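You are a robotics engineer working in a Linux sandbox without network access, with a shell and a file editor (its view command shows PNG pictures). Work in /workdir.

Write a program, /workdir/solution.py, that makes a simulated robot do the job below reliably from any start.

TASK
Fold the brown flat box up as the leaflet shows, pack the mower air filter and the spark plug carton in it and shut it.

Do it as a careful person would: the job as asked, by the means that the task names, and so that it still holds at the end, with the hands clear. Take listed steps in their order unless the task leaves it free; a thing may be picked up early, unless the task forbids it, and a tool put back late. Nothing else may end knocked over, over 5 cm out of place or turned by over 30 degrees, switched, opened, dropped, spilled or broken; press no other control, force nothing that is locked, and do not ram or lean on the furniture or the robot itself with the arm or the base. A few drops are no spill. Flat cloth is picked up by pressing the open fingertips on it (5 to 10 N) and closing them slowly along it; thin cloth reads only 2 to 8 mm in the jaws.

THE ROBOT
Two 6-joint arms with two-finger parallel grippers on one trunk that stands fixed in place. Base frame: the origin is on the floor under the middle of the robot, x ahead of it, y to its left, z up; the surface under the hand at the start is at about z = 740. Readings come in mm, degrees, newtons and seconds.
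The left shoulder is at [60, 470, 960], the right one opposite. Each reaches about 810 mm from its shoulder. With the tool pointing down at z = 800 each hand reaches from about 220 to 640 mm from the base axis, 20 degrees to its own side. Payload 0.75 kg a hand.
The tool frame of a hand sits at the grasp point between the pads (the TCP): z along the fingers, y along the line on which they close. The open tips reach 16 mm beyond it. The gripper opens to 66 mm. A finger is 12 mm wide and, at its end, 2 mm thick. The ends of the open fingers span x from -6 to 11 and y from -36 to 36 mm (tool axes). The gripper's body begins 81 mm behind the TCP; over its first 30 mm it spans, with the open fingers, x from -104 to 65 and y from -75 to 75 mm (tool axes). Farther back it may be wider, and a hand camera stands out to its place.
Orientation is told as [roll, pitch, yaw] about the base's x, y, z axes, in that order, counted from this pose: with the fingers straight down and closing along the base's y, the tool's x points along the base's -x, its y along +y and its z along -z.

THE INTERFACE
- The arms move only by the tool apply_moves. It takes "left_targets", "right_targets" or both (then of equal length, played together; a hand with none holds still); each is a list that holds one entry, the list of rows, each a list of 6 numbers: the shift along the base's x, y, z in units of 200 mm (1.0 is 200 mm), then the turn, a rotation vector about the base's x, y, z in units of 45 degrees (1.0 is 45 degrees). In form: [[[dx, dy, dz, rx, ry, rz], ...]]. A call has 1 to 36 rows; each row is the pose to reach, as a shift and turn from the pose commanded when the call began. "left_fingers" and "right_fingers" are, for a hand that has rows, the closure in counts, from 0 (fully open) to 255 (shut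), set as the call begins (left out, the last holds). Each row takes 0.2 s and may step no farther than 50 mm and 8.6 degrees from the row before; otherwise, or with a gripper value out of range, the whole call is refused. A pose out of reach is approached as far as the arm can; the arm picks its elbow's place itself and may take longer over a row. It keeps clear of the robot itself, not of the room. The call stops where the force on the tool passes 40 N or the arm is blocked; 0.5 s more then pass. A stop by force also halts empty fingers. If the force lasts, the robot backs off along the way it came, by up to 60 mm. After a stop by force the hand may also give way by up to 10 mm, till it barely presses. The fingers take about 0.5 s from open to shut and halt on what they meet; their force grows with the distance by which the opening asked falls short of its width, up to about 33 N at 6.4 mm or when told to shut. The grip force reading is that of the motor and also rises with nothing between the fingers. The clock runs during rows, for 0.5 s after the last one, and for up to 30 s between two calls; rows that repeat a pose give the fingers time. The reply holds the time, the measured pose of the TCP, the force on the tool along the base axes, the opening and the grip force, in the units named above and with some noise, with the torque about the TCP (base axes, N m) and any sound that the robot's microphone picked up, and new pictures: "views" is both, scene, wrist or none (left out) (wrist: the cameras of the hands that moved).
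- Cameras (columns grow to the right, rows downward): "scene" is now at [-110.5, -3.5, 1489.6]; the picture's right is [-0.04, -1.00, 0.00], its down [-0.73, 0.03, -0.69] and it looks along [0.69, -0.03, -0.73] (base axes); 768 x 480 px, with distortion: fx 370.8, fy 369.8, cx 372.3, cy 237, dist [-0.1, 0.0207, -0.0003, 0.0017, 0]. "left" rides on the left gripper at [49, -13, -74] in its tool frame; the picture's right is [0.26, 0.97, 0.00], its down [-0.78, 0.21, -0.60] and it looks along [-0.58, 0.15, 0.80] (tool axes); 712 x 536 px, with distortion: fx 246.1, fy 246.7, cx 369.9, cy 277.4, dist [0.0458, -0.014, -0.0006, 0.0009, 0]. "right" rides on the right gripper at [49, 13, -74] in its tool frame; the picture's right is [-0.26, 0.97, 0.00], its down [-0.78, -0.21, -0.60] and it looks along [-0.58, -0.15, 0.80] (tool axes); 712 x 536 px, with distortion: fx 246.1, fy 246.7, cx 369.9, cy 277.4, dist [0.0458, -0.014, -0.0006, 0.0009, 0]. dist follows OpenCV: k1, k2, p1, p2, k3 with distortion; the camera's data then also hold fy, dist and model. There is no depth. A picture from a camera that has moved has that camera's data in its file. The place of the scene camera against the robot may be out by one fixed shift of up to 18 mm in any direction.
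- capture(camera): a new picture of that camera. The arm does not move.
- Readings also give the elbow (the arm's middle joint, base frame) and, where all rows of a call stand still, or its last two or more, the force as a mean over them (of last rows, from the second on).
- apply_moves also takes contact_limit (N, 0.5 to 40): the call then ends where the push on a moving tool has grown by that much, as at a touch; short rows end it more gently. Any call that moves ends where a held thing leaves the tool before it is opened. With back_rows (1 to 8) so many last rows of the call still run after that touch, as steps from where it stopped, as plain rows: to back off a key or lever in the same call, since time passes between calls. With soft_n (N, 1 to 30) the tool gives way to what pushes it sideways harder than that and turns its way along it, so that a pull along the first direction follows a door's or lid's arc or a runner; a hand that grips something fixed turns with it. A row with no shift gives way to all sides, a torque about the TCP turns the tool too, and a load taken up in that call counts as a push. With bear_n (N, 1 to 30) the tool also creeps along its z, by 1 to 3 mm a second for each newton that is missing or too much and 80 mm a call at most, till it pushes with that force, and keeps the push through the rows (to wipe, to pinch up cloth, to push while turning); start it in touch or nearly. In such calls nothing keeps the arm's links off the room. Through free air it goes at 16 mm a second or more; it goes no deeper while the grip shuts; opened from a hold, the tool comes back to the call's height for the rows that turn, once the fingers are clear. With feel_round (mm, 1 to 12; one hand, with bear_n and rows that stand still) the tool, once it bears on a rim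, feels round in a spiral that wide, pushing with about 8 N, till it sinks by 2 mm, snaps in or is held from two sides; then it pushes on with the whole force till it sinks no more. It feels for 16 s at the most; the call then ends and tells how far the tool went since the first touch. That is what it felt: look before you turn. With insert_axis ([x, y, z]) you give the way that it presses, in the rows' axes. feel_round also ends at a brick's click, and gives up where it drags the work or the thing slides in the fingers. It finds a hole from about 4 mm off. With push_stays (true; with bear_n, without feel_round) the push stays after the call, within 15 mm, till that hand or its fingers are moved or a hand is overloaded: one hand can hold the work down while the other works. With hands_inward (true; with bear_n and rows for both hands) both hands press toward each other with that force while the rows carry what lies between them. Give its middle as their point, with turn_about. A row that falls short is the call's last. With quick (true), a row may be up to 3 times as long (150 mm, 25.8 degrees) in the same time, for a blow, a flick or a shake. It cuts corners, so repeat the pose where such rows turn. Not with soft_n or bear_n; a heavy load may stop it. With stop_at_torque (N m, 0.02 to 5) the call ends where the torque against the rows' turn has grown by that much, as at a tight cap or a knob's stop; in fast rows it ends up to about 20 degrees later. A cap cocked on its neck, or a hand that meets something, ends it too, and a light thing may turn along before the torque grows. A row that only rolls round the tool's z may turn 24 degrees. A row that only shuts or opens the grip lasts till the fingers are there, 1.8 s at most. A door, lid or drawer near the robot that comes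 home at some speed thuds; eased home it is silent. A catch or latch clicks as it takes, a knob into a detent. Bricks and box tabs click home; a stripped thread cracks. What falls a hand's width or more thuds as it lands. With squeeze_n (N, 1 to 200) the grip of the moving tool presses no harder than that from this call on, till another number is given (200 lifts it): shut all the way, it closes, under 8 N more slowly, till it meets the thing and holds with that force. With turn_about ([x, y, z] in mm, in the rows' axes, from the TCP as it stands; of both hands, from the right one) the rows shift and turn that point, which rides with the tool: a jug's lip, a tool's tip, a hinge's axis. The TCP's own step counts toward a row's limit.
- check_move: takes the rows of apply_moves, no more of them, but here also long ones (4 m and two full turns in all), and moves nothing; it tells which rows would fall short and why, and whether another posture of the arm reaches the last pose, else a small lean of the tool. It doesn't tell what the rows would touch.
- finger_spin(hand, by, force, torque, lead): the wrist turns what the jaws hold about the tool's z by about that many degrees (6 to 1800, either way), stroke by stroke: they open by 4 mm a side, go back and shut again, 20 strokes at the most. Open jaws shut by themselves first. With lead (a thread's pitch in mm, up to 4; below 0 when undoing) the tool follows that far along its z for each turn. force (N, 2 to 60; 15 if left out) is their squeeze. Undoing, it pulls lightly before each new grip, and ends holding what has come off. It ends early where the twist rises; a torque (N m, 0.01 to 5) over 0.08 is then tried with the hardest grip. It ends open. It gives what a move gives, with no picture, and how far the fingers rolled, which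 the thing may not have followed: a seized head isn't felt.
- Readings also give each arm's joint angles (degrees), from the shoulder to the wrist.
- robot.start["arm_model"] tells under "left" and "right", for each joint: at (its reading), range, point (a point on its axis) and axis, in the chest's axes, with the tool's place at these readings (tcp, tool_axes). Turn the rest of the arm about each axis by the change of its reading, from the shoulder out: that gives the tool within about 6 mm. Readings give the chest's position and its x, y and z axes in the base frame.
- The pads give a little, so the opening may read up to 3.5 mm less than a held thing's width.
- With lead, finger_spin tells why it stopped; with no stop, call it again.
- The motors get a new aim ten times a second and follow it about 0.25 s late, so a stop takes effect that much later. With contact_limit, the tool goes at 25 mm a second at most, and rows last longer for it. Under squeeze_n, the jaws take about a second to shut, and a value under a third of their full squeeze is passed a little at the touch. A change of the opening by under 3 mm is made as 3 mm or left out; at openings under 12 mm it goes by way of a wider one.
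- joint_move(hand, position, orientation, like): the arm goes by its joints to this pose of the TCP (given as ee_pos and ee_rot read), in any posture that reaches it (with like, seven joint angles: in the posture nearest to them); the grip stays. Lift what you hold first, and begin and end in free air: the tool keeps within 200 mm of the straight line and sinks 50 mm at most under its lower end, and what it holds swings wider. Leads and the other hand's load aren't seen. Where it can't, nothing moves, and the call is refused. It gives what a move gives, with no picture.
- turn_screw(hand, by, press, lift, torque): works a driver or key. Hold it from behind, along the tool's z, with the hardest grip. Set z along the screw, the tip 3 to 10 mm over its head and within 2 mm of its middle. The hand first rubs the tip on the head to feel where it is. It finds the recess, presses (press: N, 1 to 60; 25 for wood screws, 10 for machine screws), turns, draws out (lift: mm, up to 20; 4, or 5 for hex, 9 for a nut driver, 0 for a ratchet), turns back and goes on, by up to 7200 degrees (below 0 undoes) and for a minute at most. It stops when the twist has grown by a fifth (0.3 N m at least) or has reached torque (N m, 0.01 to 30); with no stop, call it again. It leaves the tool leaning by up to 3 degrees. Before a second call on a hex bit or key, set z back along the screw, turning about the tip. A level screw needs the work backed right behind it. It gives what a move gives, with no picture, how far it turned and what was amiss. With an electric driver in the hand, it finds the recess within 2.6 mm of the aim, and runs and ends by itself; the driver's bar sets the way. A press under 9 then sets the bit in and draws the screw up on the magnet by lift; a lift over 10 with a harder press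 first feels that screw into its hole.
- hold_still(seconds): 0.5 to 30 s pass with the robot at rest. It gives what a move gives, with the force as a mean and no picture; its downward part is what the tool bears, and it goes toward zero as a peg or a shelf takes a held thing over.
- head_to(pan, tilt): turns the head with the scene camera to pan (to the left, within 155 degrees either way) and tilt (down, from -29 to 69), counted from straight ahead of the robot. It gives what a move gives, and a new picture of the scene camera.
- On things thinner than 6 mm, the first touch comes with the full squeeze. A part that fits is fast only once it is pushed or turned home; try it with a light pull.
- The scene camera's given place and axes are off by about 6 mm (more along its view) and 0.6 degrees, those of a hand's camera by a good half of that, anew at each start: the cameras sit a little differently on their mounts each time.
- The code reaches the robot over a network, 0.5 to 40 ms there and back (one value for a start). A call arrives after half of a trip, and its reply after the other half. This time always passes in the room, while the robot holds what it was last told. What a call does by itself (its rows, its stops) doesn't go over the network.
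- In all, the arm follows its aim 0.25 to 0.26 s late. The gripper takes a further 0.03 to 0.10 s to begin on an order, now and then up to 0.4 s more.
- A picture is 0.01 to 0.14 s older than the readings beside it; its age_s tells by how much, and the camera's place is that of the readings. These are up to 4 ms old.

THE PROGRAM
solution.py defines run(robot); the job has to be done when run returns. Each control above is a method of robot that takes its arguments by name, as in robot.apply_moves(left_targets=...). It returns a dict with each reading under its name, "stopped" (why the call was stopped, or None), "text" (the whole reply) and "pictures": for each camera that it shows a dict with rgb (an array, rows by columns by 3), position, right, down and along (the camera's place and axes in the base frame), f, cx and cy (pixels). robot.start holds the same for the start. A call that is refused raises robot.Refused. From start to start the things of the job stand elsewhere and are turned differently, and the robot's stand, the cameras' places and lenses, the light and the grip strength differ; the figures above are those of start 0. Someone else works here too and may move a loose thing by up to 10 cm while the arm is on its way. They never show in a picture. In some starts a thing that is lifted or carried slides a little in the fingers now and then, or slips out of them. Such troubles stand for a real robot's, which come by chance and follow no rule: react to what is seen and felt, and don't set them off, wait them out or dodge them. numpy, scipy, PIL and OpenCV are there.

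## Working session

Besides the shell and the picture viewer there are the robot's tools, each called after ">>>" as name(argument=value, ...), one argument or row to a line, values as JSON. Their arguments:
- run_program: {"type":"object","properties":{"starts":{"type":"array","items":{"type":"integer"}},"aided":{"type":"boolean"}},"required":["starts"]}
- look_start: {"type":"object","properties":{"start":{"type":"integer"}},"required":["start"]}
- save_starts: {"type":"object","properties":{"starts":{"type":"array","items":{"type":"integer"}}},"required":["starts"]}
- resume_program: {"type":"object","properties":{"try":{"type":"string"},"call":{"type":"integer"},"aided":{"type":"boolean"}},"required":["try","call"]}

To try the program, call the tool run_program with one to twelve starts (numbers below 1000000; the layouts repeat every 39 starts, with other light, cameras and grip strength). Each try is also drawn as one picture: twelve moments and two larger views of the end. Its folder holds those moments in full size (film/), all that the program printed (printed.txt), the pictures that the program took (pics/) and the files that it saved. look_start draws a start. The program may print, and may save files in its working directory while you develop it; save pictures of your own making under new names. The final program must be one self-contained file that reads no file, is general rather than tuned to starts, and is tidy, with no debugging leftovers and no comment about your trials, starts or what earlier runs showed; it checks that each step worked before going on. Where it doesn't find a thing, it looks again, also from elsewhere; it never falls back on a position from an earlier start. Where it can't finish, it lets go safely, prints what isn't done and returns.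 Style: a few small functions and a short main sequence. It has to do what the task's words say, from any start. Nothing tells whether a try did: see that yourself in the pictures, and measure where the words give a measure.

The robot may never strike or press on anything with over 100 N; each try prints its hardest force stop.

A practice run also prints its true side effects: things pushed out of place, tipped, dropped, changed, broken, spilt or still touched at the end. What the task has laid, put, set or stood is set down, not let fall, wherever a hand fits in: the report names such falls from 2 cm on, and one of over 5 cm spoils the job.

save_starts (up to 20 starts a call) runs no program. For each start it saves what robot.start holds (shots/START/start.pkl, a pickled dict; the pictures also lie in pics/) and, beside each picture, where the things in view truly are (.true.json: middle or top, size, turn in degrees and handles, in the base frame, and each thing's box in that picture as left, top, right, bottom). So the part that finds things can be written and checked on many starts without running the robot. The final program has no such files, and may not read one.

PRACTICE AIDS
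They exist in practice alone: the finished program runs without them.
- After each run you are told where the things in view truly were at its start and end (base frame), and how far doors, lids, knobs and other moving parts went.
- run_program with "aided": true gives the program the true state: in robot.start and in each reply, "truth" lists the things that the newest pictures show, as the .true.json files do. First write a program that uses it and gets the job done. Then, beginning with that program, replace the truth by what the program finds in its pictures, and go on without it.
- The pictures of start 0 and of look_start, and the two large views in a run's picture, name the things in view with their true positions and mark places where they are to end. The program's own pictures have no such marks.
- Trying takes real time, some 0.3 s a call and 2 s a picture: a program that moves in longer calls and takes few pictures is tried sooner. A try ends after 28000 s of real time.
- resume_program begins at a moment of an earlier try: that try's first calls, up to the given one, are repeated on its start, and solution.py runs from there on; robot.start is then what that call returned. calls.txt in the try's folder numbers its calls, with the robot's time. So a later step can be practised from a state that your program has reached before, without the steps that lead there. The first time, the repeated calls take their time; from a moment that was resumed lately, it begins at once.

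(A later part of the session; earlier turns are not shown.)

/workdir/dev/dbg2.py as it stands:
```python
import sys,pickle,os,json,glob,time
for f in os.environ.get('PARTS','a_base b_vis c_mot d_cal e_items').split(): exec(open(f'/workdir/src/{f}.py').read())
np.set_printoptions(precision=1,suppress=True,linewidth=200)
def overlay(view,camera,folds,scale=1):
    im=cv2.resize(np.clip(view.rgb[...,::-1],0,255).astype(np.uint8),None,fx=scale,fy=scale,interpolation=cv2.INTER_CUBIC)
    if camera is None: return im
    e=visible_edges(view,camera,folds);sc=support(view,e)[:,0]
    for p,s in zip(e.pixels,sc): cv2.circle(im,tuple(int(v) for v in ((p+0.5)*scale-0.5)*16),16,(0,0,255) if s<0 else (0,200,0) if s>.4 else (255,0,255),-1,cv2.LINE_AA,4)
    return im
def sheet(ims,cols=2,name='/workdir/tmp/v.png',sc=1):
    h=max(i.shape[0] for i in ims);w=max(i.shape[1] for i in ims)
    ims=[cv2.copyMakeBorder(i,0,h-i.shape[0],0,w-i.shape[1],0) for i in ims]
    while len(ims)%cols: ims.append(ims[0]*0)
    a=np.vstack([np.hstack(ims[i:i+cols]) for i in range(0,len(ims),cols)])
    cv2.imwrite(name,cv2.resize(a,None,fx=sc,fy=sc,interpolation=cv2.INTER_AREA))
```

```bash
cd /workdir && cat src/f_fold.py src/g_front.py
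```

```text
# ---------------------------------------------------------------- sliding the box and creasing its panels

def leaning(hand, lean):
    """The tool's turn in the box's frame with the jaws across the box and the hand leaning toward its own arm."""
    return tool_frame([0, -SIDE[hand] * sind(lean), -cosd(lean)], SIDE[hand] * X)


def hold_down(rig, hand, point, lean, force):
    """Presses the shut fingers on a point of the box that lies flat on the table."""
    tool = rig.belief.box() @ placed(leaning(hand, lean), PAD, [*point, CARD])
    rig.bear(hand, tool, PAD, force, 0)
    rig.move(hand, tool, **bearing(force))


def face_grip(rig, name, point, pointing, flip):
    """The tool's pose for a grip on both faces of a panel; point and pointing are given in the flat box."""
    return rig.belief.panel(name) @ placed(tool_frame(pointing, flip * Z), PAD, [*point, CARD / 2])


def take_wall(rig, hand, tool):
    """Grips a standing panel by its faces; says whether there is card between the fingers."""
    rig.swing(hand, raised(tool), shifted(tool, -tool[:3, 2] * 30), fingers=26)
    rig.move(hand, tool, settle=1.5)
    rig.move(hand, tool, fingers=0, squeeze_n=25, free=False)
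    return 0.5 < rig.arms[hand].opening < 6


def leave_wall(rig, hand):
    arm = rig.arms[hand]
    rig.move(hand, arm.goal(), fingers=24, free=False)
    away = shifted(arm.goal(), -arm.goal()[:3, 2] * 45)
    rig.move(hand, away, raised(away))


def drag_box(rig, target):
    """Drags the flat box under the left fingertips. That does not turn it."""
    box = rig.belief.box()
    way = (target - box)[:3, 3]
    hold_down(rig, 'left', (np.clip(296 - apply(box, Y * 112)[0], 0, 50), 112), 15, 12)
    rig.move('left', shifted(rig.left.goal(), way), speed=10, **bearing(12))
    rig.belief.expect('box', rig.belief['box'] + way, [3, 3, 2])
    rig.lift_off('left')


def steer_box(rig, target):
    """Takes the box by its far side wall and slides it, square to the robot."""
    box, tool = rig.belief.box(), face_grip(rig, 'side+', (121, 15), [-cosd(15), -sind(15), 0], -1)
    if take_wall(rig, 'left', tool):
        rig.move('left', *[between(box, target, share) @ inv(box) @ tool for share in (0.25, 0.5, 0.75, 1)],
                 speed=12, settle=2.0)
        rig.belief.expect('box', [*target[:2, 3], 0], [3, 3, 2])
    leave_wall(rig, 'left')


def slide_box(rig, x, y):
    """Slides the box to a place. It is turned square as soon as it has a wall to be held by."""
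    walled = rig.belief['side+'] > 55
    target = on_table(x, y, 0 if walled else rig.belief['box'][2])
    for attempt in itertools.count():
        distance, angle = gap(rig.belief.box(), target)
        if distance < (9 if walled else 18) + 2 * attempt and (angle < 3 + attempt or not walled):
            return
        if attempt == 5:
            raise Trouble('the box does not slide')
        (steer_box if walled else drag_box)(rig, target)
        rig.move('left', raised(rig.left.goal(), OVERVIEW))
        watch(rig, 'left')


def jaw_span(width, inset, lean, angle):
    """The opening at which leaning jaws, whose inner tip stands `inset` inside a crease, hold its panel at an angle."""
    reach = np.linspace(0, width, 50)
    x, z = inset + reach * cosd(angle) + CARD / 2 * sind(angle), reach * sind(angle) - CARD / 2 * (1 + cosd(angle))
    touched = z * cosd(lean) - x * sind(lean) > -2
    return (x * cosd(lean) + z * sind(lean))[touched].max(initial=0)


def pinch(rig, name, along, width, over, place):
    """Raises a panel toward the angle `over`: the left hand's inner fingertip holds the card down inside the crease,
    the outer finger bears on the panel's edge, and the hand leans over and shuts. As the hand opens, it draws the
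    box back toward its `place`."""
    arm, angle = rig.left, rig.belief[name]
    flat = angle < 5
    inset = min(60 - width, 12) if flat else min(0.92 * width, 57 - width * cosd(angle))
    lean, top = (-2.8, 18) if flat else (-1.0, np.interp(inset, [18, 34], [49, 35]))
    force, squeeze = (24, 16) if flat else (21 if inset < 30 else 25, 13)
    crease, flip = rig.belief.box() @ crease_frame(name, along), np.sign(crease_frame(name)[:2, 0].sum())
    drift = np.clip(place[:3, 3] - rig.belief.box()[:3, 3], -25, 25)

    def standing(lean, opening):
        arm.contact = tip(opening, -flip)
        return crease @ placed(tool_frame([sind(lean), 0, -cosd(lean)], flip * X), arm.contact, [-inset - 2, 0, CARD / 2])

    span = jaw_span(width, inset, lean, angle)
    rig.bear('left', standing(lean, min(span + 9, 66)), arm.contact, force, min(span + 9, 66))
    rig.move('left', standing(lean, span), fingers=span - 6, squeeze_n=squeeze, speed=3, **bearing(force))
    last = jaw_span(width, inset, top, min(over, 124 if inset < 30 else 180)) - 2
    for _ in range(9):
        before, upright = arm.opening, lean < top
        lean = min(lean + (21 if flat else 12.5), top)
        opening = max(before - 10, last, jaw_span(width, inset, lean, 85 + lean) if upright else 0)
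        rig.move('left', standing(lean, (before + opening) / 2), fingers=opening,
                 squeeze_n=squeeze if upright else 20, speed=8, **bearing(force))
        if lean == top and (arm.opening < last + 3 or angle < 18 or (arm.opening > before - 2 and not upright)):
            break
    rig.wait(12 if arm.opening < 0.5 * width else 3)
    rig.move('left', standing(lean, arm.opening), **bearing(7))
    for share in (0.33, 0.67, 1.0)[0 if arm.opening < 35 else 2 if flat else 1:]:
        opening = arm.opening + (66 - arm.opening) * share
        rig.move('left', shifted(standing(top + (15 - top) * share, opening), drift * share), fingers=opening,
                 speed=10, **bearing(7))
    rig.belief.expect('box', rig.belief['box'] + drift - crease[:3, 0] * 10, [3, 3, 1])
    rig.lift_off('left', 20)
    upright = shifted(standing(0, 66), drift)
    rig.move('left', raised(upright), raised(shifted(upright, crease[:3, 0] * (inset - 60)), OVERVIEW))


def crease_up(rig, name, along, width, wanted):
    """Pinches a panel up, again and again, until it rests at about `wanted` degrees. The card springs back to 0.6 of
    the angle that it was held at."""
    place, over = rig.belief.box(), wanted / 0.6
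    for attempt in itertools.count():
        angle = rig.belief[name]
        if angle >= wanted - 4:
            return
        if attempt == 10:
            raise Trouble(f'the {name} does not stay up')
        if gap(rig.belief.box(), place)[0] > 35 or gap(rig.belief.box(), place)[1] > 10:
            slide_box(rig, *place[:2, 3])
        pinch(rig, name, along, width, over, place)
        watch(rig, 'left', {name: np.arange(0, 116, 5)})
        over += 5 * (angle > 0.7 * wanted)


def fold_ear(rig, name, over=160):
    """Takes an ear from above and swings it far into the tray, so that it springs back to a right angle."""
    s, end, start = (1 if name[-1] == '+' else -1), (1 if name.startswith('back') else -1), rig.belief[name]
    crease = rig.belief.panel('side' + name[-1]) @ crease_frame(name)

    def arc(tool, first, last):
        angles = np.linspace(first, last, int(abs(last - first) / 10) + 2)
        return [about(crease[:3, 3], -crease[:3, 1], angle - start) @ tool for angle in angles]

    grips = [face_grip(rig, name, (s * 121, end * 110), -s * X, flip) for flip in (1, -1)]
    tool = min(grips, key=lambda tool: abs(inverse('left', arc(tool, start, over / 2)[-1])[5]))
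    if take_wall(rig, 'left', tool):
        rig.move('left', *arc(tool, start, over), speed=10, free=False)
        rig.wait(15)
        rig.move('left', *arc(tool, over, 0.56 * over), speed=10, free=False)
        rig.belief.expect(name, 0.56 * over, 4)
    leave_wall(rig, 'left')
    watch(rig, 'left', {name: np.arange(-15, 116, 5)})


def fold_sides(rig):
    """The box is first brought into reach: not toward the leaflet behind it, and not so that the pinching hand
    would lean along its own forearm."""
    x, _, yaw = rig.belief['box']
    depth = apply(rig.belief.box(), EDGE_POINT)[:, 0].max() - x
    slide_box(rig, max(486 - depth, min(x, 345)), 200 + 3.3 * min(yaw, 0))
    crease_up(rig, 'side+', 0, 49.2, 85)
    slide_box(rig, rig.left.nearest_x(200) + 118, 200)
    crease_up(rig, 'side-', 0, 49.2, 85)


def fold_ears(rig):
    slide_box(rig, rig.left.nearest_x(200) + 93, 200)
    for side, x in (('+', -50), ('-', 70)):
        hold_down(rig, 'right', (x, -168), 35, 10)
        for name in ('front ear' + side, 'back ear' + side) * 3:
            if rig.belief[name] < 72:
                fold_ear(rig, name)
        rig.lift_off('right')
    rig.park('right')
    if min(rig.belief[name] for name in CREASES if 'ear' in name) < 72:
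        raise Trouble('an ear does not stay in')


def crease_lid(rig):
    """Raises the wings to a right angle and the flap less far, so that it will wedge behind the front wall."""
    slide_box(rig, 330, 85)
    crease_up(rig, 'wing+', 221, 41.3, 89)
    slide_box(rig, rig.left.nearest_x(290) + 114, 70)
    crease_up(rig, 'wing-', 221, 41.3, 89)
    crease_up(rig, 'flap', 0, 40.8, 63)


# ---------------------------------------------------------------- rolling the front wall over the ears

def from_front(rig, point, local=PAD, lean=45.0):
    """The right tool's pose, leaning out over the front wall, with one of its points at a point of the box's frame."""
    return rig.belief.box() @ placed(tool_frame([0, sind(lean), -cosd(lean)], Y), local, point)


def on_inner_wall(front, upper, inset):
    """A point on the inner wall's outer face, `inset` from its edge, at these angles of the front wall and of the
    two creases above it together."""
    rim = np.clip(upper - 13, upper / 2, 93)
    return on_card('inner', -184.7 + inset, front=front, rim=rim, inner=upper - rim)


def raise_front(rig):
    """The right hand's lower finger wedges under the inner wall's edge and lifts the front wall with it."""
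    def at(point):
        return from_front(rig, point, PAD - Y * 33)

    rig.bear('right', at([0, -196, 1.5]), tip(66, -1), 3, 66)
    rig.move('right', at([0, -180, 1.5]), speed=4, press=3)
    rig.move('right', *[at(on_inner_wall(angle, 8 + angle / 6, min(5 + angle / 4, 15))) for angle in range(10, 90, 10)],
             speed=8, free=False)
    rig.wait(5)
    rig.move('right', at([0, -190, 75]), speed=15, free=False)
    rig.belief.expect('rim', 6, 2)
    watch(rig, 'right', {'front': np.arange(0, 71, 5)})


def push_over(rig):
    """The upper finger pushes the front wall upright and the inner wall over the ears; the hand turns upright and
    shuts over the roll."""
    def at(point, lean=45, opening=66):
        rig.right.contact = tip(opening, 1)
        return from_front(rig, point, PAD + Y * opening / 2, lean)

    rig.move('right', at([0, -185, 100]), at([0, -175, 62]), at(on_inner_wall(45, 0, 10)))
    rig.move('right', *[at(on_inner_wall(angle, angle / 4, 8)) for angle in (60, 70, 80, 88)], speed=8, free=False)
    for upper, lean, press in ((40, 40, 4), (60, 32, 8), (80, 22, 11), (100, 10, 12)):
        rig.move('right', at(on_inner_wall(88, upper, 4 + upper / 10), lean), speed=8, press=press)
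    for upper, lean, press in ((110, 8, 12), (125, 6, 12), (140, 0, 9), (160, 0, 4)):
        point = on_inner_wall(90, upper, 14)
        opening = point[1] + 83.5
        rig.move('right', at(point, lean, opening), fingers=opening, squeeze_n=200, speed=6, press=press)
        if upper == 125:
            rig.lift_off('left')
            rig.move('left', raised(rig.left.goal()))
            rig.park('left')


def seat_inner_wall(rig):
    """Squeezes the roll, rocks it until the tabs have slid along the bottom, and presses them into their slots."""
    arm, box = rig.right, rig.belief.box()
    arm.contact, middle = PAD, [0, -78, 25]
    rig.move('right', from_front(rig, middle, lean=0), fingers=0, squeeze_n=30, speed=6, press=3)
    for lean in (8, -3) * 4:
        if arm.opening < 9.5:
            break
        rig.move('right', from_front(rig, middle, lean=lean), speed=6, press=5)
    rig.move('right', from_front(rig, middle, lean=0), speed=6, press=5)
    rig.move('right', arm.goal(), **bearing(25))
    rig.wait(2)
    rig.move('right', arm.goal(), free=False)
    arm.restart()
    rig.move('right', arm.goal(), fingers=50, free=False)
    rig.move('right', shifted(arm.goal(), Z * 50), speed=12, free=False)
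    rig.move('right', raised(from_front(rig, middle, lean=15), OVERVIEW))
    for name, angle in (('front', 89), ('rim', 82)):
        rig.belief.expect(name, angle, 1.5)
    watch(rig, 'right', {'inner': np.arange(20, 105, 7)})


def roll_front(rig):
    slide_box(rig, 310, 95)
    hold_down(rig, 'left', (0, 35), 45, 20)
    for _ in range(3):
        if rig.belief['front'] < 25:
            raise_front(rig)
    if rig.belief['front'] < 25:
        raise Trouble('the front wall does not come up')
    rig.clicks = 0
    push_over(rig)
    for _ in range(3):
        seat_inner_wall(rig)
        if rig.clicks >= 2:
            return rig.park('right')
        astride = from_front(rig, [0, -88, 25], PAD - Y * 33, 0)
        rig.move('right', raised(astride), astride, fingers=66, speed=14, free=False)
    raise Trouble("the inner wall's tabs do not click home")
```

```bash
cd /workdir && sed -n 150,231p src/a_base.py && sed -n 1,40p src/b_vis.py
```

```text
    rest = (turn(Z, -s * q1) @ turn(Y, q2 + q3 - 90)).T @ tool[:3, :3] @ turn(Y, -90)
    q5 = np.degrees(np.arccos(np.clip(rest[0, 0], -1, 1)))
    q4 = -s * np.degrees(np.arctan2(rest[1, 0], -rest[2, 0]))
    q6 = -s * np.degrees(np.arctan2(rest[0, 1], rest[0, 2]))
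    options = [np.array([q1, q2, q3, q4, q5, q6]),
               np.array([q1, q2, q3, q4 - 180 * np.sign(q4), -q5, q6 - 180 * np.sign(q6)])]
    if like is None:
        return options[0]
    for q in options:
        q[[3, 5]] += 360 * np.round((like[[3, 5]] - q[[3, 5]]) / 360)
    return min(options, key=lambda q: np.abs(q - like).sum())


def read_pose(reply, hand):
    rotation = Rotation.from_euler('xyz', reply[hand + '_ee_rot'], degrees=True).as_matrix()
    return pose(rotation @ TOOL_DOWN, reply[hand + '_ee_pos'])


def read_joints(reply, hand):
    """The joint readings, refined by the tool's pose, which is read more finely."""
    rough = np.delete(np.array(reply[hand + '_joint angles'], float), 2)
    fine = inverse(hand, read_pose(reply, hand), rough)
    return rough if fine is None else fine


# ---------------------------------------------------------------- the box

def mirrored(half):
    return half + [(-x, y) for x, y in reversed(half)]


def box_panels():
    """name: (parent, point on the crease, crease axis, outline) in the flat box's frame: the origin is under
    the middle of the bottom, y points to the lid, and a positive angle folds a panel up."""
    panels = {
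        'bottom': (None, (0, 0), X, mirrored([(91.5, -81.5), (91.5, 81.5)])),
        'front': ('bottom', (0, -81.5), -X, mirrored([(93.2, -130.5), (93.2, -87), (91.5, -81.5)])),
        'rim': ('front', (0, -130.5), -X, mirrored([(89, -137.3), (89, -130.5)])),
        'inner': ('rim', (0, -137.3), -X, mirrored([(33, -184.7), (34.7, -187.7), (66.3, -187.7), (68, -184.7),
                                                    (85.7, -184.7), (88.7, -137.3)])),
        'back': ('bottom', (0, 81.5), X, mirrored([(91.5, 81.5), (91.5, 130.5)])),
        'lid': ('back', (0, 130.5), X, mirrored([(88.3, 130.5), (88.3, 283.5)])),
        'flap': ('lid', (0, 283.5), X, mirrored([(82.7, 283.5), (71, 324.3)])),
    }
    for s, tag in ((1, '+'), (-1, '-')):
        def sided(outline):
            return [(s * x, y) for x, y in outline][::s]
        panels['side' + tag] = ('bottom', (s * 91.5, 0), -s * Y,
                                sided([(91.5, -78.3), (140.7, -78.3), (140.7, 78.3), (91.5, 78.3)]))
        panels['front ear' + tag] = ('side' + tag, (0, -78.3), -X,
                                     sided([(95, -138.3), (128.7, -138.3), (138.7, -118.3), (138.7, -78.3), (95, -78.3)]))
        panels['back ear' + tag] = ('side' + tag, (0, 78.3), X,
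                                    sided([(95, 78.3), (138.7, 78.3), (138.7, 114.3), (128.7, 134.3), (95, 134.3)]))
        panels['wing' + tag] = ('lid', (s * 87, 0), -s * Y,
                                sided([(88.3, 136.7), (98, 140), (106, 146), (113, 154), (121, 167), (128.3, 181),
                                       (128.3, 261), (88.3, 276)]))
    return {name: (parent, np.array([*point, CARD / 2]), axis, np.array(outline, float))
            for name, (parent, point, axis, outline) in panels.items()}


PANELS = box_panels()
CREASES = list(PANELS)[1:]


def panel_frames(folds):
    """For each panel the motion from its flat place to its folded one."""
    frames = {None: np.eye(4)}
    for name, (parent, point, axis, _) in PANELS.items():
        frames[name] = frames[parent] @ about(point, axis, folds.get(name, 0.0))
    return frames


def crease_frame(name, along=0.0):
    """A frame on a flat panel's crease, in the box's frame: x points out over the panel, z up."""
    _, point, axis, _ = PANELS[name]
    outward = np.cross(Z, axis)
    return pose(np.array([outward, np.cross(Z, outward), Z]).T, point + np.abs(axis) * along)


def on_card(name, y, **folds):
    """A point (box frame) on a panel's outer face, in the middle of the box's width, from its y on the flat box."""
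    return apply(panel_frames(folds)[name], [0, y, 0])


# ---------------------------------------------------------------- seeing the box

DECK = (168.0, 900.0)  # x and z of the front edge of the robot's own deck


class View:
    """An undistorted picture with the robot's deck blacked out, and the camera's pose as it was read."""

    def __init__(self, camera, reply):
        picture = reply['pictures'][camera]
        self.name, self.reply = camera, reply
        self.matrix = np.array([[picture['f'], 0, picture['cx']],
                                [0, picture.get('fy', picture['f']), picture['cy']], [0, 0, 1]])
        rgb, dist = np.ascontiguousarray(picture['rgb']), np.array(picture.get('dist', np.zeros(5)), float)
        self.rgb = cv2.GaussianBlur(cv2.undistort(rgb, self.matrix, dist).astype(np.float32), (0, 0), 0.7)
        axes = np.array([picture['right'], picture['down'], picture['along']], float).T
        self.pose = pose(Rotation.from_matrix(axes).as_matrix(), picture['position'])
        if self.pose[2, 3] > DECK[1]:
            everywhere = np.dstack(np.indices(rgb.shape[:2])[::-1])
            self.rgb[self.places(self.pose, everywhere, DECK[1])[..., 0] < DECK[0]] = 0

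    def pixels(self, camera, points):
        """The pixels of points, which are given in the same frame as the camera's pose."""
        image = apply(inv(camera), points) @ self.matrix.T
        return image[..., :2] / np.maximum(image[..., 2:], 1.0)

    def places(self, camera, pixels, height):
        """The base x, y at which the rays through pixels come down to a height."""
        rays = np.insert(pixels, 2, 1, -1) @ inv(self.matrix).T @ camera[:3, :3].T
        return camera[:2, 3] + rays[..., :2] * (height - camera[2, 3]) / np.minimum(rays[..., 2:], -1e-3)

    def colours(self, pixels):
        pixels = pixels.astype(np.float32)
        return cv2.remap(self.rgb, pixels[..., 0], pixels[..., 1], cv2.INTER_LINEAR)

    def profiles(self, pixels, normals, offsets):
        """The colours along short lines across edges."""
        lines = pixels[:, None] + normals[:, None] * np.asarray(offsets, float)[:, None]
```

```bash
cd /workdir && cat src/e_items.py src/h_lid.py src/i_main.py
```

```text
# ---------------------------------------------------------------- the filter and the carton

Item = namedtuple('Item', 'name size hues squeeze slot')
ITEMS = (Item('air filter', (110, 52, 20), (0, 39), 10, (22, 5)),
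         Item('spark plug carton', (88, 22, 22), (44, 70), 8, (-38, 5)))
WAITING_PLACES = [on_table(x, -285, 90) for x in (305, 395, 485)]


def item_corners(item, place):
    length, width, height = item.size
    return apply(place, list(itertools.product((-length / 2, length / 2), (-width / 2, width / 2), (0, height))))


def item_patch(view, camera, item):
    """The pixels of the largest patch of an item's colour on the table, and their base x, y; None if there is none."""
    hue, saturation, value = cv2.cvtColor(view.rgb, cv2.COLOR_RGB2HSV).transpose(2, 0, 1)
    stronger_than_card = saturation * value > np.interp(hue, [20, 26, 40, 47], [65, 120, 120, 95])
    pixels = np.argwhere((hue >= item.hues[0]) & (hue <= item.hues[1]) & stronger_than_card)[:, ::-1]
    places = view.places(camera, pixels, TABLE + 15)
    near = (np.abs(places - [480, -40]) < [270, 380]).all(1)
    if near.sum() < 15:
        return None
    pixels, places = pixels[near], places[near]
    cells, plan = ((places - [210, -420]) / 3).astype(int).T, np.zeros((181, 254), np.uint8)
    plan[tuple(cells)] = 1
    labels = cv2.connectedComponents(cv2.dilate(plan, np.ones((7, 7), np.uint8)))[1]
    chosen = labels[tuple(cells)] == np.bincount(labels[plan > 0]).argmax()
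    return pixels[chosen], places[chosen]


def fit_item(view, camera, item):
    """The pose at which an item's silhouette covers its colour and none of the table; None if it is not seen."""
    patch = item_patch(view, camera, item)
    if patch is None:
        return None
    coloured = cv2.fillConvexPoly(np.zeros(view.rgb.shape[:2], np.uint8), cv2.convexHull(patch[0].astype(np.int32)), 1)
    size = np.ptp(patch[0], axis=0).max()
    step, rim = max(1, size // 70), np.ones((size // 2 + 9,) * 2, np.uint8)
    rows, columns = np.array(np.nonzero(cv2.dilate(coloured, rim)[::step, ::step])) * step
    rgb = view.rgb[rows, columns]
    evidence = np.where(coloured[rows, columns], 1.0, -0.05 * is_card(rgb) - is_table(rgb))

    def cover(place):
        corners = view.pixels(camera, item_corners(item, on_table(*place)))
        hull = cv2.convexHull(corners.astype(np.float32))[:, 0]
        outward = unit((np.roll(hull, -1, 0) - hull)[:, ::-1] * [1, -1])
        beyond = (np.c_[columns, rows] @ outward.T - (hull * outward).sum(1)).max(1)
        return np.clip(0.5 - beyond / (2 * step), 0, 1) @ evidence * step ** 2, cv2.contourArea(hull)

    middle, _, angle = cv2.minAreaRect(patch[1].astype(np.float32))
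    fits = [minimize(lambda x: -cover(x)[0], start, method='Nelder-Mead',
                     options=dict(initial_simplex=start + np.eye(4, 3, -1) * 8, xatol=0.2, fatol=1))
            for start in np.array([[*middle, angle + extra] for extra in (0, 45, 90, 135)])]
    place = min(fits, key=lambda fit: fit.fun).x
    score, area = cover(place)
    return on_table(*place) if score > 0.15 * area else None


def find_item(rig, item):
    """An item's pose from the scene camera, or else from the right hand's camera at several places."""
    rig.park(*SIDE)
    for spot in (None, (400, -250), (470, -120), (320, -100)):
        if spot:
            rig.swing('right', pose(TOOL_DOWN, [*spot, TABLE + 220]), fingers=66)
        view = rig.view('right' if spot else 'scene')
        place = fit_item(view, rig.belief.camera(view), item)
        if place is not None:
            return place
    raise Trouble(f'the {item.name} is not found')


def item_grips(rig, place, target):
    """The ways to take an item across its middle and set it down at the target, the easiest first.
    Each is a pair of tool poses; the hand leans along the item where that lengthens its reach."""
    grips = []
    for lean, end, flip in itertools.product((20, 10, 30), (1, -1), (1, -1)):
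        grip = placed(tool_frame([sind(lean), 0, -cosd(lean)], flip * Y), PAD, [3, 0, 6])
        pair = place @ pose(turn(Z, 90 - 90 * end)) @ grip, target @ grip
        if rig.right.reaches(*pair, *(shifted(tool, Z * 90) for tool in pair)):
            rolls = [rig.right.reading(tool)[5] for tool in pair]
            grips.append((abs(lean - 20) * 8 + np.abs(rolls).max() + np.ptp(rolls), pair))
    return [pair for _, pair in sorted(grips, key=lambda grip: grip[0])]


def drag_nearer(rig, item, place):
    """Presses the shut fingers lightly on an item that lies too far off to be gripped, and drags it toward the arm."""
    def on_top(point):
        away = (point - shoulder('right')) * [1, 1, 0]
        lean = np.clip((np.linalg.norm(away) - 530) / 3.2, 15, 50)
        return placed(tool_frame(unit(away) * sind(lean) - Z * cosd(lean), np.cross(Z, away)), PAD, point)

    top = apply(place, Z * item.size[2])
    way = np.array([420, -230, top[2]]) - top
    rig.bear('right', on_top(top), PAD, 7, 0)
    rig.move('right', on_top(top + way * 130 / max(np.linalg.norm(way), 130)), speed=10, press=7)
    rig.lift_off('right', 90)


def pick(rig, item, place, target):
    """Takes an item, after a closer look from above. Returns the tool's pose for setting it down, or None."""
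    for _ in range(3):
        grips = item_grips(rig, place, target)
        if not grips:
            return drag_nearer(rig, item, place)
        above = shifted(grips[0][0], Z * 90)
        if gap(rig.right.goal(), above)[0] < 25 and gap(rig.right.goal(), above)[1] < 20:
            break
        rig.swing('right', above, fingers=min(item.size[1] + 22, 66))
        view = rig.view('right')
        place = fit_item(view, rig.belief.camera(view), item)
        if place is None:
            return None
    else:
        return None
    take, put = grips[0]
    rig.move('right', shifted(take, Z * 28), settle=1.5)
    if rig.move('right', take, speed=8, settle=2.0):
        rig.move('right', take, fingers=0, squeeze_n=item.squeeze, free=False)
        rig.wait(1)
        rig.right.carrying = abs(rig.right.opening - item.size[1] + 1) < 5
    return put if rig.right.carrying else None


def carry(rig, item, place, target):
    """Carries an item to the target, as low as the way allows, and sets it down."""
    arm, put = rig.right, pick(rig, item, place, target)
    if put is not None:
        start, box = arm.goal(), rig.belief.box()
        boxed = [np.abs(apply(inv(box), tool[:3, 3])[:2]).max() < 130 for tool in (start, put)]
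        way = [shifted(start, Z * (64 if boxed[0] else 34)), shifted(put, Z * (64 if boxed[1] else 34))]
        if boxed[1] and not boxed[0] and apply(inv(box), start[:3, 3])[1] < -200:
            way[1:1] = [shifted(put, Z * height - box[:3, 1] * 190) for height in (34, 64)]
        if rig.move('right', way[0], speed=12, free=False) and rig.swing('right', *way[1:], speed=18, settle=2.0):
            rig.move('right', put, speed=10, free=False)
            rig.move('right', put, press=2)
    arm.carrying = False
    rig.move('right', arm.goal(), fingers=min(item.size[1] + 16, 66), free=False)
    rig.move('right', raised(arm.goal()), speed=18, free=False)


def bring(rig, item, choose_target, arrived):
    """Carries an item until it is seen to have arrived."""
    for attempt in itertools.count():
        place = find_item(rig, item)
        if arrived(item_corners(item, place)):
            return
        if attempt == 6:
            raise Trouble(f'the {item.name} cannot be moved')
        carry(rig, item, place, choose_target())


def clear_space(rig):
    """Moves the things that lie where the box is to be folded to the side."""
    def aside(corners):
        return (corners[:, 1] < np.interp(corners[:, 0], [430, 500, 560], [-150, -90, -20])).all()

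    for item, other in zip(ITEMS, ITEMS[::-1]):
        def free_place():
            taken = item_corners(other, find_item(rig, other))[:, :2]
            return max(WAITING_PLACES, key=lambda place: np.linalg.norm(taken - place[:2, 3], axis=1).min())

        bring(rig, item, free_place, aside)


def pack(rig):
    """Lays both things in the tray, side by side and clear of where the flap and the wings go in."""
    def packed(corners):
        return (np.abs(apply(inv(rig.belief.box()), corners)[:, :2] - [0, 7]) < [78, 69]).all()

    for item in ITEMS * 2:
        def slot():
            watch(rig)
            return rig.belief.box() @ pose(turn(Z, 90), [*item.slot, CARD])

        bring(rig, item, slot, packed)


# ---------------------------------------------------------------- raising and shutting the lid

def from_behind(rig, point, local=PAD):
    """The left tool's pose, leaning out over the lid, with one of its points at a point of the box's frame."""
    return rig.belief.box() @ placed(tool_frame([0, -sind(45), -cosd(45)], Y), local, point)


def lid_pusher(rig, back, lid=0.0, inset=34.0):
    """The left tool's pose that bears on the lid's outer face, `inset` from the lid's end."""
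    return from_behind(rig, on_card('lid', 283.5 - inset, back=back, lid=lid), PAD - Y)


def push_upright(rig):
    """The left fingers go under the lid and push the back wall upright."""
    below, lid = rig.belief['back'] - 15, rig.belief['lid']
    start = lid_pusher(rig, below, lid)
    behind = shifted(start, rig.belief.box()[:3, 1] * 55)
    rig.move('left', raised(rig.left.goal(), OVERVIEW), raised(behind, OVERVIEW), behind, fingers=6, settle=2)
    rig.move('left', start, fingers=0)
    rig.move('left', *[lid_pusher(rig, back, lid) for back in np.linspace(below, 91, 9)],
             lid_pusher(rig, 91, max(lid, 12)), speed=14, free=False)


def lift_lid(rig):
    """While the right hand holds the tray, the left takes the flap and pulls lid and back wall up together. That
    makes the back wall's crease the softer one, and the lid can then be pushed upright."""
    box = rig.belief.box()

    def lifted(back, pull):
        frames = panel_frames({'back': back, 'flap': rig.belief['flap']})
        grip = placed(tool_frame(-Y, -Z), PAD, [0, 299, CARD / 2])
        return shifted(box @ frames['flap'] @ grip, (box @ frames['lid'])[:3, 1] * pull)

    if take_wall(rig, 'right', face_grip(rig, 'side-', (-121, -25), [cosd(35), sind(35), 0], -1)):
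        held = take_wall(rig, 'left', lifted(rig.belief['back'], 0))
        if held:
            rig.move('left', *[lifted(back, 2) for back in np.linspace(rig.belief['back'], 68, 7)], speed=14, free=False)
            rig.move('left', *[lifted(back, 0) for back in np.linspace(68, 22, 4)], speed=18, free=False)
            rig.belief.expect('back', 22, 3)
        leave_wall(rig, 'left')
        if held:
            push_upright(rig)
            rig.wait(4)
            rig.move('left', *[lid_pusher(rig, back) for back in (75, 60, 45, 30)],
                     shifted(lid_pusher(rig, 30), box[:3, 1] * 55), speed=20, free=False)
            rig.move('left', raised(rig.left.goal(), TABLE + 240))
    leave_wall(rig, 'right')
    rig.park('left')
    rig.belief.expect('lid', 0, 3)
    watch(rig, 'right', {'back': np.arange(0, 70, 3)})
    rig.park('right')


def raise_lid(rig):
    slide_box(rig, rig.right.nearest_x(0) + 97, 38)
    for _ in range(3):
        lift_lid(rig)
        if rig.belief['back'] > 28:
            return
    raise Trouble('the lid does not stay up')


def tip_lid(rig):
    """While the right hand presses on the front wall, the left tips the lid over the tray and keeps it there."""
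    rig.bear('right', from_front(rig, [0, -77.5, 53], lean=50), PAD, 22, 0)
    push_upright(rig)
    rig.move('left', *[lid_pusher(rig, 90, lid, 45) for lid in np.linspace(max(rig.belief['lid'], 20), 58, 5)],
             speed=14, free=False)
    rig.move('right', rig.right.goal(), free=False)
    rig.move('right', from_front(rig, [0, -80, 68], lean=50), from_front(rig, [0, -140, 90], lean=50),
             from_front(rig, [0, -165, 140]), speed=14, free=False)
    rig.belief.expect('box', rig.belief['box'] - [0, 12, 0], [3, 6, 1])
    for name, angle in (('back', 90), ('lid', 54), ('rim', 89), ('inner', 90)):
        rig.belief.expect(name, angle, 1.5)
    watch(rig, 'right', {'lid': np.arange(42, 68, 3), 'flap': np.arange(50, 85, 8)})


def tuck_flap(rig, wide=42.0):
    """The right hand's lower finger bends the flap under and drives it down behind the front wall, while the left
    backs the tray. Then its upper finger presses the lid home."""
    left, right, box = rig.left, rig.right, rig.belief.box()

    def on_flap(lid, flap):
        return from_front(rig, on_card('flap', 307.5, back=88, lid=lid, flap=flap), PAD - Y * wide / 2)

    def off(tool, y, z):
        return shifted(tool, box[:3, :3] @ [0, y, z])

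    touch, backstop = on_flap(rig.belief['lid'], rig.belief['flap']), from_behind(rig, [0, 86, 34])
    rig.move('right', off(touch, -38, 31), off(touch, -8, 16), fingers=wide, settle=1.5)
    rig.move('right', touch, on_flap(63, rig.belief['flap'] + 3), speed=5, free=False)
    rig.move('left', off(left.goal(), 25, 25), off(backstop, 25, 50), off(backstop, 12, 0), settle=1.5)
    rig.move('left', backstop, speed=4, free=False)
    extra = np.zeros(3)
    for lid, flap in ((63, 80), (64, 96), (66, 111), (69, 114), (73, 114), (77, 112), (80, 106)):
        rig.move('right', shifted(on_flap(lid, flap), extra), speed=5, free=False)
        yielded = box[:3, 1] * ((left.tool() - backstop)[:3, 3] @ box[:3, 1])
        extra += 0.8 * ((on_flap(lid, flap) - right.tool())[:3, 3] + yielded)
    edge = [on_card('lid', 255.5, back=88, lid=lid) for lid in (80, 82, 87, 92)]
    down, right.contact = Z * extra + yielded, tip(66, 1)
    rig.move('right', shifted(from_front(rig, edge[0], tip(wide, 1), 30), down), speed=6, free=False)
    rig.move('right', shifted(from_front(rig, edge[1], right.contact, 18), down), fingers=66, speed=6, free=False)
    rig.move('right', *[from_front(rig, point, right.contact, 18) for point in edge[2:]], speed=6, press=7)
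    rig.move('left', off(left.goal(), 40, 50), off(left.goal(), 120, 140), free=False)
    rig.move('right', off(right.goal(), 0, 45), off(right.goal(), -100, 100), speed=10, free=False)


def shut_lid(rig):
    for _ in range(3):
        watch(rig, choices={'back': rig.belief['back'] + np.arange(-9, 10, 3)})
        tip_lid(rig)
        tuck_flap(rig)
        rig.park(*SIDE)
        rig.wait(5)
        for name, angle in (('back', 88), ('lid', 93), ('flap', 86)):
            rig.belief.expect(name, angle, 2)
        watch(rig, choices={'back': np.arange(40, 92, 8), 'lid': np.arange(21, 95, 8)})
        if rig.belief['back'] + rig.belief['lid'] > 174:
            return
        rig.belief.expect('flap', 66, 5)
    raise Trouble('the lid does not stay shut')


# ---------------------------------------------------------------- the job

STEPS = (survey, clear_space, fold_sides, fold_ears, roll_front, crease_lid, raise_lid, pack, shut_lid)


def let_go(rig):
    """Sets down what is carried, opens both hands and takes them clear."""
    for hand, arm in rig.arms.items():
        try:
            arm.restart()
            if arm.carrying:
                rig.move(hand, shifted(arm.goal(), Z * (TABLE + 9 - apply(arm.goal(), PAD)[2])), speed=8, contact_limit=8)
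            rig.move(hand, arm.goal(), fingers=50, free=False)
            rig.move(hand, raised(arm.goal(), OVERVIEW), speed=14, free=False)
            rig.park(hand)
        except (Trouble, rig.robot.Refused) as trouble:
            print(f'The {hand} hand may not be clear: {trouble}.')


def run(robot):
    rig = Rig(robot)
    for count, step in enumerate(STEPS):
        try:
            step(rig)
        except (Trouble, robot.Refused) as trouble:
            print(f'Stopped: {trouble}. Not done:', ', '.join(left.__name__.replace('_', ' ') for left in STEPS[count:]))
            return let_go(rig)
    print('The box is folded, packed and shut.')
```

```bash
cd /workdir && cat dev/m.sh dev/l2.sh dev/wrap.py && ls runs | tail -8 && cat dev/v2.py
```

```text
#!/bin/bash
# m.sh final | m.sh 'body of main(rig)'
cd /workdir
if [ "$1" = final ]; then cat src/*.py > solution.py; else (cat src/*.py dev/wrap.py; echo "def main(rig):"; echo "$1" | sed 's/^/    /') > solution.py; fi
python3 -c "compile(open('/workdir/solution.py').read(),'s','exec')"
#!/bin/bash
# l2.sh run [all]: short log
f=$(ls -d /workdir/runs/$1*/log.txt)
for g in $f; do echo "== $g"; if [ -n "$2" ]; then sed -n "/$2/,/${3:-ZZZZ}/p" $g | sed 's/\. / /g;s/\.\]/]/g;s/  */ /g' | cut -c1-200; else grep -v '^  [lr] \|^    \|^  File' $g | sed 's/  */ /g;s/ cpu.*//;s/STATE before/>/;s/ real.*//' | cut -c1-200; fi; done


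# ======================= DEV WRAPPER (not part of the final program)
import pickle,traceback,time
np.set_printoptions(precision=1,suppress=True,linewidth=220)
LOG=[];SEEN={};BEL={};TXT=open('log.txt','w');RIG=[]
def note(*a):
    print(*a,file=TXT); TXT.flush()
TN={'right side':'side+','left side':'side-','front wall':'front','wall top':'rim','inner wall':'inner','back wall':'back','lid':'lid','lid flap':'flap',
 'right front ear':'front ear+','left front ear':'front ear-','right back ear':'back ear+','left back ear':'back ear-','right lid wing':'wing+','left lid wing':'wing-'}
def tfolds(o): return {TN[t['name'][15:]]:t['now'] for t in o.get('truth') or [] if t['name'][15:] in TN}
def tru(o,force=False):
    f=tfolds(o);out=[]
    for t in o.get('truth') or []:
        k={'brown flat box':'B','mower air filter':'F','spark plug carton':'C'}.get(t['name'])
        if k:
            s=f"{k}{[round(v) for v in t['centre']]}{t['yaw']:.0f}"+(f"t{t['tilt']}" if t['tilt'] else '')
            if s!=SEEN.get(k) or (force and k=='B'): out.append(s);SEEN[k]=s
    return ' '.join(out+[f'{k}={f[k]:.1f}' for k in CREASES if k in f and abs(f[k]-SEEN.get(k,0))>0.5 and not SEEN.update({k:f[k]})])
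def told(rig,hand,done):
    arm=rig.arms[hand];C=rig.belief.box();T=inv(C)@arm.tool();G=inv(C)@arm.goal()
    tips=apply(T,[PAD-Y*arm.opening/2,PAD+Y*arm.opening/2]).round()
    note(' ',hand[0],*(tips if arm.opening>1 else tips[:1]),'e',(T-G)[:3,3].round(),'P',round(arm.press),'F',(np.array(rig.reply[hand+'_contact_force'])@C[:3,:3]).round(),'w',arm.opening,'t',round(rig.reply['clock']),tru(rig.reply))
def patch(owner,name,after):
    f=getattr(owner,name) if owner else globals()[name]
    def g(*a,**k):
        r=f(*a,**k);after(r,*a,**k);return r
    setattr(owner,name,g) if owner else globals().update({name:g})
patch(Rig,'move',lambda r,rig,hand,*a,**k:told(rig,hand,r))
def _take(r,rig,reply):
    if reply.get('stopped'): note('STOP',reply['stopped'][:150])
    if 'out of reach' in reply['text']: note('STOP reach',[l for l in reply['text'].splitlines() if 'out of reach' in l])
    if reply.get('heard'): note('HEARD',reply['heard'])
patch(Rig,'take',_take)
def keep(views,belief,**extra):
    ids=[]
    for v in views:
        old=[i for i,e in enumerate(LOG) if e['id'] is v.reply]
        e=dict(id=v.reply,camera=v.name,after=(belief.x.copy(),belief.cov.copy()),**extra)
        if old: e['before']=LOG[old[0]].get('before');LOG[old[0]]=e
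        else: LOG.append(e)
        ids.append(old[0] if old else len(LOG)-1)
    return ids
_refit=refit
def refit(belief,views,choices):
    before=(belief.x.copy(),belief.cov.copy());t0=time.process_time()
    r=_refit(belief,views,choices);sc=[support(v,belief.edges(v,belief.x)) for v in views]
    note('LOOK',keep(views,belief,before=before,choices=choices),'ok' if r else 'BAD',*[f'{(s>.4).sum()}/{(s<0).sum()}' for s in sc],belief['box'],' '.join(f'{k}={v:.0f}' for k,v in belief.folds().items() if (k in choices or abs(v-BEL.get(k,0))>1.5) and not BEL.update({k:v})),'| TRUE',tru(views[0].reply,True),tru(views[-1].reply),
        *[f'!!{k}={a:.0f}' for k,a in {**tfolds(views[0].reply),**tfolds(views[-1].reply)}.items() if abs(a-belief[k])>6],f'cpu {time.process_time()-t0:.1f}')
    return r
def _fit(r,view,camera,item):
    note('ITEM',keep([view],RIG[0].belief,item=item.name,place=r),view.name,item.name,None if r is None else (r[:2,3],round(np.degrees(np.arctan2(r[1,0],r[0,0])))),'| TRUE',*[(t['centre'],t['yaw']) for t in view.reply.get('truth') or [] if t['name'].endswith(item.name)])
patch(None,'fit_item',_fit)
patch(None,'calibrate',lambda r,rig,hand:note('CAL',hand,r,rig.belief[hand+' joints'],rig.belief[hand+' mount'],rig.belief['box'],tru(rig.reply,True)))
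def peek(rig,camera='scene',tag=''):
    v=rig.view(camera);note('PEEK',keep([v],rig.belief),tag,tru(v.reply))
def save_state(rig,name):
    d=dict(x=rig.belief.x,cov=rig.belief.cov,arms={h:{k:v for k,v in a.__dict__.items() if k!='belief'} for h,a in rig.arms.items()})
    pickle.dump(d,open(f'state_{rig.robot.n+rig.robot.base}.pkl','wb'));note('STATE before',name,'call',rig.robot.n+rig.robot.base,'clock',rig.reply['clock'],'real',round(time.time()-T0))
def load_state(rig,run,call):
    import glob
    d=pickle.load(open(glob.glob(f'/workdir/runs/{run}*/state_{call}.pkl')[0],'rb'));rig.robot.base=call
    rig.belief.x,rig.belief.cov=d['x'],d['cov']
    for h,a in rig.arms.items(): a.__dict__.update(d['arms'][h])
def marked(name):
    f=globals()[name]
    def g(rig,*a,**k):
        save_state(rig,name+' '+' '.join(str(getattr(x,'name',x)) for x in a if isinstance(x,(str,int,float,Item))));return f(rig,*a,**k)
    g.__name__=name;globals()[name]=g
for _n in 'slide_box pinch fold_ear raise_front push_over seat_inner_wall lift_lid carry tip_lid tuck_flap'.split()+[s.__name__ for s in STEPS]: marked(_n)
STEPS=[globals()[s.__name__] for s in STEPS]
class Counted:
    def __init__(s,r): s.r=r;s.n=s.base=0;s.start=r.start;s.Refused=r.Refused
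    def __getattr__(s,k):
        f=getattr(s.r,k)
        def g(*a,**kw):
            s.n+=1;return f(*a,**kw)
        return g
def dump():
    out=[]
    for e in LOG:
        o=dict(e['id']);p=dict(o['pictures'][e['camera']]);p['rgb']=cv2.imencode('.png',np.ascontiguousarray(p['rgb']))[1];o['pictures']={e['camera']:p}
        out.append({**e,'id':None,'reply':o})
    pickle.dump(out,open('log.pkl','wb'))
def steps(rig,first,last=None):
    for step in STEPS[STEPS.index(first):None if last is None else STEPS.index(last)+1]: step(rig)
def run(robot):
    global T0;T0=time.time()
    rig=Rig(Counted(robot));RIG[:]=[rig]
    try: main(rig);note('DONE');print('done')
    except Exception as e:
        note(traceback.format_exc());print('FAILED',repr(e)[:200])
    save_state(rig,'end');peek(rig);dump()
052_start4
053_start4
054_start4
055_start19
055_start6
056_start19
057_start19
057_start6
# v2.py run idx... : overlays of log.pkl entries (suffix b = before, n = none)
exec(open('/workdir/dev/dbg2.py').read())
def entries(run):
    L=pickle.load(open(glob.glob(f'/workdir/runs/{run}*/log.pkl')[0],'rb'))
    for e in L:
        p=e['reply']['pictures'][e['camera']];p['rgb']=cv2.imdecode(p['rgb'],1)
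    return L
def belief_of(e,k='after'):
    b=Belief();b.x,b.cov=(v.copy() for v in e[k]);return b
if __name__=='__main__' and len(sys.argv)>2:
    L=entries(sys.argv[1]);ims=[]
    for a in sys.argv[2:]:
        e=L[int(a.rstrip('bn'))];v=View(e['camera'],e['reply']);b=belief_of(e,'before' if a[-1]=='b' else 'after')
        im=overlay(v,None if a[-1]=='n' else inv(b.box())@b.camera(v),b.folds())
        if e.get('place') is not None and a[-1]!='n':
            it=[i for i in ITEMS if i.name==e['item']][0]
            for p in v.pixels(b.camera(v),item_corners(it,e['place'])): cv2.circle(im,tuple(int(x) for x in p),2,(255,255,0),-1)
        cv2.putText(im,a,(5,20),0,0.7,(255,255,255),2);ims.append(im)
    sheet(ims,int(os.environ.get('C',2)),sc=float(os.environ.get('S',1)))
```

```bash
cd /workdir && dev/l2.sh 057_start19 'before roll_front' | head -90
```

```text
== /workdir/runs/057_start19/log.txt
STATE before roll_front call 392 clock 785.8 real 782
STATE before slide_box 310 95 call 392 clock 785.8 real 782
 l [88 24 60] [114 24 55] e [ 0 1 -2] P 0 F [ 1 -2 3] w 26.7 t 791 
 l [83 16 32] [110 16 28] e [ 0 1 -0] P 0 F [1 1 2] w 26.7 t 793 
 l [94 15 28] [96 15 28] e [-1 0 -2] P 0 F [-3 2 5] w 2.1 t 794 B[374, 203, 741]-2 side+=79.5
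 l [ 35 -92 30] [ 37 -92 29] e [-1 0 -1] P 0 F [-5 5 2] w 1.8 t 797 B[313, 96, 742]-1 side+=80.2
 l [85 14 31] [108 14 28] e [ 0 -1 -1] P 0 F [-3 2 2] w 23.8 t 798 
 l [ 91 27 110] [115 27 107] e [ 0 1 -2] P 0 F [ 0 0 -4] w 23.8 t 800 
 l [ 91 27 171] [115 27 168] e [-0 1 -0] P 0 F [ 0 -1 -5] w 23.8 t 802 
LOOK [50, 51] ok 273/0 177/5 [309.2 95.4 -0.6] | TRUE B[313, 96, 742]-1 cpu 0.3
 l [ 3 35 34] e [ 3 -0 1] P 0 F [-4 2 3] w 0.0 t 806 
 l [ 0 34 9] e [ 0 -1 0] P 0 F [-4 2 4] w 0.0 t 807 
 l [ 3 33 8] e [ 2 -2 4] P 0 F [-3 2 8] w 0.0 t 808 B[314, 95, 741]-1
 l [ 3 32 7] e [ 2 -2 4] P 20 F [ 1 -1 20] w 0.0 t 810 
 l [ 3 32 7] e [ 3 -2 4] P 20 F [-0 0 21] w 0.0 t 811 
STATE before raise_front call 406 clock 811.1 real 801
 r [ -4 -201 28] [ -3 -154 74] e [-4 -5 -4] P 0 F [-1 -1 3] w 65.9 t 816 
 r [ -0 -195 7] [ -0 -149 54] e [ 0 0 -0] P 0 F [-4 -3 3] w 65.9 t 818 
 r [ 2 -194 4] [ 2 -148 51] e [2 1 3] P 0 F [-1 -2 3] w 65.9 t 819 
 r [ 1 -195 2] [ 1 -149 49] e [1 1 1] P 3 F [-2 -2 2] w 65.9 t 820 
 r [ 5 -185 2] [ 5 -138 48] e [ 5 -5 -0] P 3 F [ -4 -12 9] w 65.9 t 822 
 r [ 4 -83 91] [ 4 -37 138] e [4 1 3] P 0 F [-3 -6 2] w 65.9 t 826 B[314, 96, 741]-1 front=0.5
 r [ 2 -187 79] [ 2 -141 126] e [2 2 4] P 0 F [ 5 5 -3] w 65.9 t 834 
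LOOK [52, 53] ok 242/0 226/0 [308.7 95.2 -0.4] front=-1 rim=5 | TRUE B[314, 96, 741]-1 cpu 1.1
STATE before raise_front call 417 clock 834.5 real 827
 r [ 1 -197 31] [ 1 -150 78] e [ 1 -1 -0] P 0 F [-1 -1 3] w 65.9 t 838 
 r [ -0 -197 7] [ -0 -150 54] e [-0 -1 -0] P 0 F [-4 -3 4] w 65.9 t 839 
 r [ 1 -196 2] [ 1 -150 48] e [ 1 -0 0] P 0 F [-3 -4 3] w 65.9 t 840 
 r [ 1 -196 1] [ 1 -149 48] e [ 1 -0 -0] P 3 F [-3 -3 5] w 65.9 t 841 
 r [ 5 -184 1] [ 5 -137 48] e [ 5 -4 -0] P 3 F [ -4 -10 8] w 65.9 t 843 
 r [ 8 -86 91] [ 8 -39 138] e [ 7 -1 3] P 0 F [-3 -8 4] w 65.9 t 848 front=56.1 rim=49.6 inner=11.9
 r [ 3 -188 78] [ 3 -142 125] e [3 2 3] P 0 F [ 4 6 -4] w 65.9 t 856 front=30.0 rim=25.7 inner=2.4
LOOK [54, 55] ok 283/5 201/13 [308.6 95.4 -0.5] front=42 | TRUE B[314, 96, 741]-1 !!rim=26 !!front=30 cpu 1.0
STATE before push_over call 427 clock 855.9 real 853
 r [ 3 -197 19] [ 3 -150 65] e [ 3 -2 -1] P 0 F [-4 -5 2] w 65.9 t 859 front=31.9
 r [ 2 -118 49] [ 2 -71 95] e [ 2 -1 1] P 0 F [-5 -7 3] w 65.9 t 863 front=48.8 rim=27.3
 r [ 2 -110 49] [ 2 -60 91] e [ 2 -2 3] P 4 F [ -8 -14 12] w 65.9 t 864 B[314, 97, 741]-1 front=56.4
 r [ 2 -107 50] [ 3 -51 85] e [ 2 -4 8] P 8 F [ -8 -19 20] w 65.9 t 866 front=58.9 rim=33.4
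 r [ -1 -114 27] [ -1 -52 50] e [ -1 -9 -12] P 11 F [ -4 -10 1] w 65.9 t 867 front=44.0 rim=25.9
 r [ -1 -117 27] [ -0 -52 36] e [ -0 -8 -11] P 12 F [ -5 -10 1] w 65.9 t 869 rim=28.5
 r [ 2 -94 25] [ 3 -53 30] e [ 2 -11 -10] P 12 F [ -6 -12 1] w 41.4 t 870 front=69.1 rim=26.0
 r [ 2 -93 20] [ 3 -55 23] e [ 3 -9 -9] P 12 F [ -5 -12 2] w 37.9 t 872 front=70.4
 l [ 2 34 45] e [ 1 -1 -3] P 0 F [ 3 -3 -6] w 0.0 t 874 B[314, 131, 742]-1 front=41.2
 l [ 3 36 113] e [1 2 3] P 0 F [ 1 -1 -5] w 0.0 t 876 B[314, 133, 742]-1
 l [ 26 307 246] e [1 2 2] P 0 F [ 2 -1 -3] w 0.0 t 881 B[314, 135, 742]-1 front=39.8
 r [ 2 -88 21] [ 2 -56 21] e [ 2 -4 -4] P 9 F [ -6 -10 2] w 31.6 t 883 B[314, 143, 741]-1 rim=26.6
 r [ 2 -81 21] [ 2 -59 21] e [2 2 2] P 4 F [ 5 11 -1] w 22.0 t 884 B[314, 141, 741]-1 front=37.9 rim=34.7 inner=5.7
STATE before seat_inner_wall call 440 clock 883.9 real 884
 r [ 3 -74 35] [ 3 -68 35] e [ 3 7 10] P 3 F [ 5 13 2] w 6.4 t 885 B[315, 127, 742]-1 front=61.3 rim=26.8 inner=2.6
 r [ 3 -75 35] [ 4 -68 36] e [ 3 6 11] P 5 F [ 5 12 3] w 6.4 t 886 B[315, 127, 741]-1
 r [ 4 -79 31] [ 4 -71 31] e [4 3 6] P 25 F [-2 -4 30] w 8.3 t 888 B[315, 128, 742]-1 front=53.4 rim=29.3
 r [ 4 -76 34] [ 4 -69 34] e [4 5 9] P 0 F [-3 -5 6] w 7.0 t 892 front=58.3 rim=26.9
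 r [ 5 -97 33] [ 5 -47 35] e [ 0 0 -0] P 0 F [3 4 0] w 49.7 t 894 B[315, 131, 742]-1 front=40.6
 r [ 4 -100 79] [ 4 -50 80] e [-1 -3 -4] P 0 F [-1 -1 -3] w 49.7 t 896 B[315, 136, 742]-1t1 front=39.3 back=0.6
 r [ -1 -103 160] [ -2 -55 173] e [-2 -1 -3] P 0 F [ 5 10 1] w 49.7 t 898 B[315, 138, 742]-1 front=35.7 rim=25.9
LOOK [56, 57] BAD 142/126 75/84 [309 72.2 -0 ] front=89 rim=82 inner=81 | TRUE B[315, 138, 742]-1 !!inner=3 !!rim=26 !!front=36 cpu 1.0
LOOK [56, 57] ok 302/31 166/39 [309.8 137.4 -0.4] inner=74 | TRUE B[315, 138, 742]-1 !!inner=3 !!rim=26 !!front=36 cpu 1.0
Traceback (most recent call last):
 File "solution.py", line 1576, in run
 try: main(rig);note('DONE');print('done')
 ~~~~^^^^^
 File "solution.py", line 1581, in main
 steps(rig,survey)
 ~~~~~^^^^^^^^^^^^
 File "solution.py", line 1572, in steps
 for step in STEPS[STEPS.index(first):None if last is None else STEPS.index(last)+1]: step(rig)
 ~~~~^^^^^
 File "solution.py", line 1554, in g
 save_state(rig,name+' '+' '.join(str(getattr(x,'name',x)) for x in a if isinstance(x,(str,int,float,Item))));return f(rig,*a,**k)
 ~^^^^^^^^^^^^
 File "solution.py", line 1332, in roll_front
 rig.move('right', raised(astride), astride, fingers=66, speed=14, free=False)
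 ~~~~~~~~^^^^^^^^^^^^^^^^^^^^^^^^^^^^^^^^^^^^^^^^^^^^^^^^^^^^^^^^^^^^^^^^^^^^^
 File "solution.py", line 1513, in g
 r=f(*a,**k);after(r,*a,**k);return r
 File "solution.py", line 764, in move
 course = arm.course(waypoints, speed)
 File "solution.py", line 684, in course
 raise Trouble(f'the {self.hand} arm cannot follow its path at {tool[:3, 3].round()}')
<run_path>.Trouble: the right arm cannot follow its path at [313 75 872]

STATE before end call 450 clock 898.0 real 903
PEEK [58] 
```

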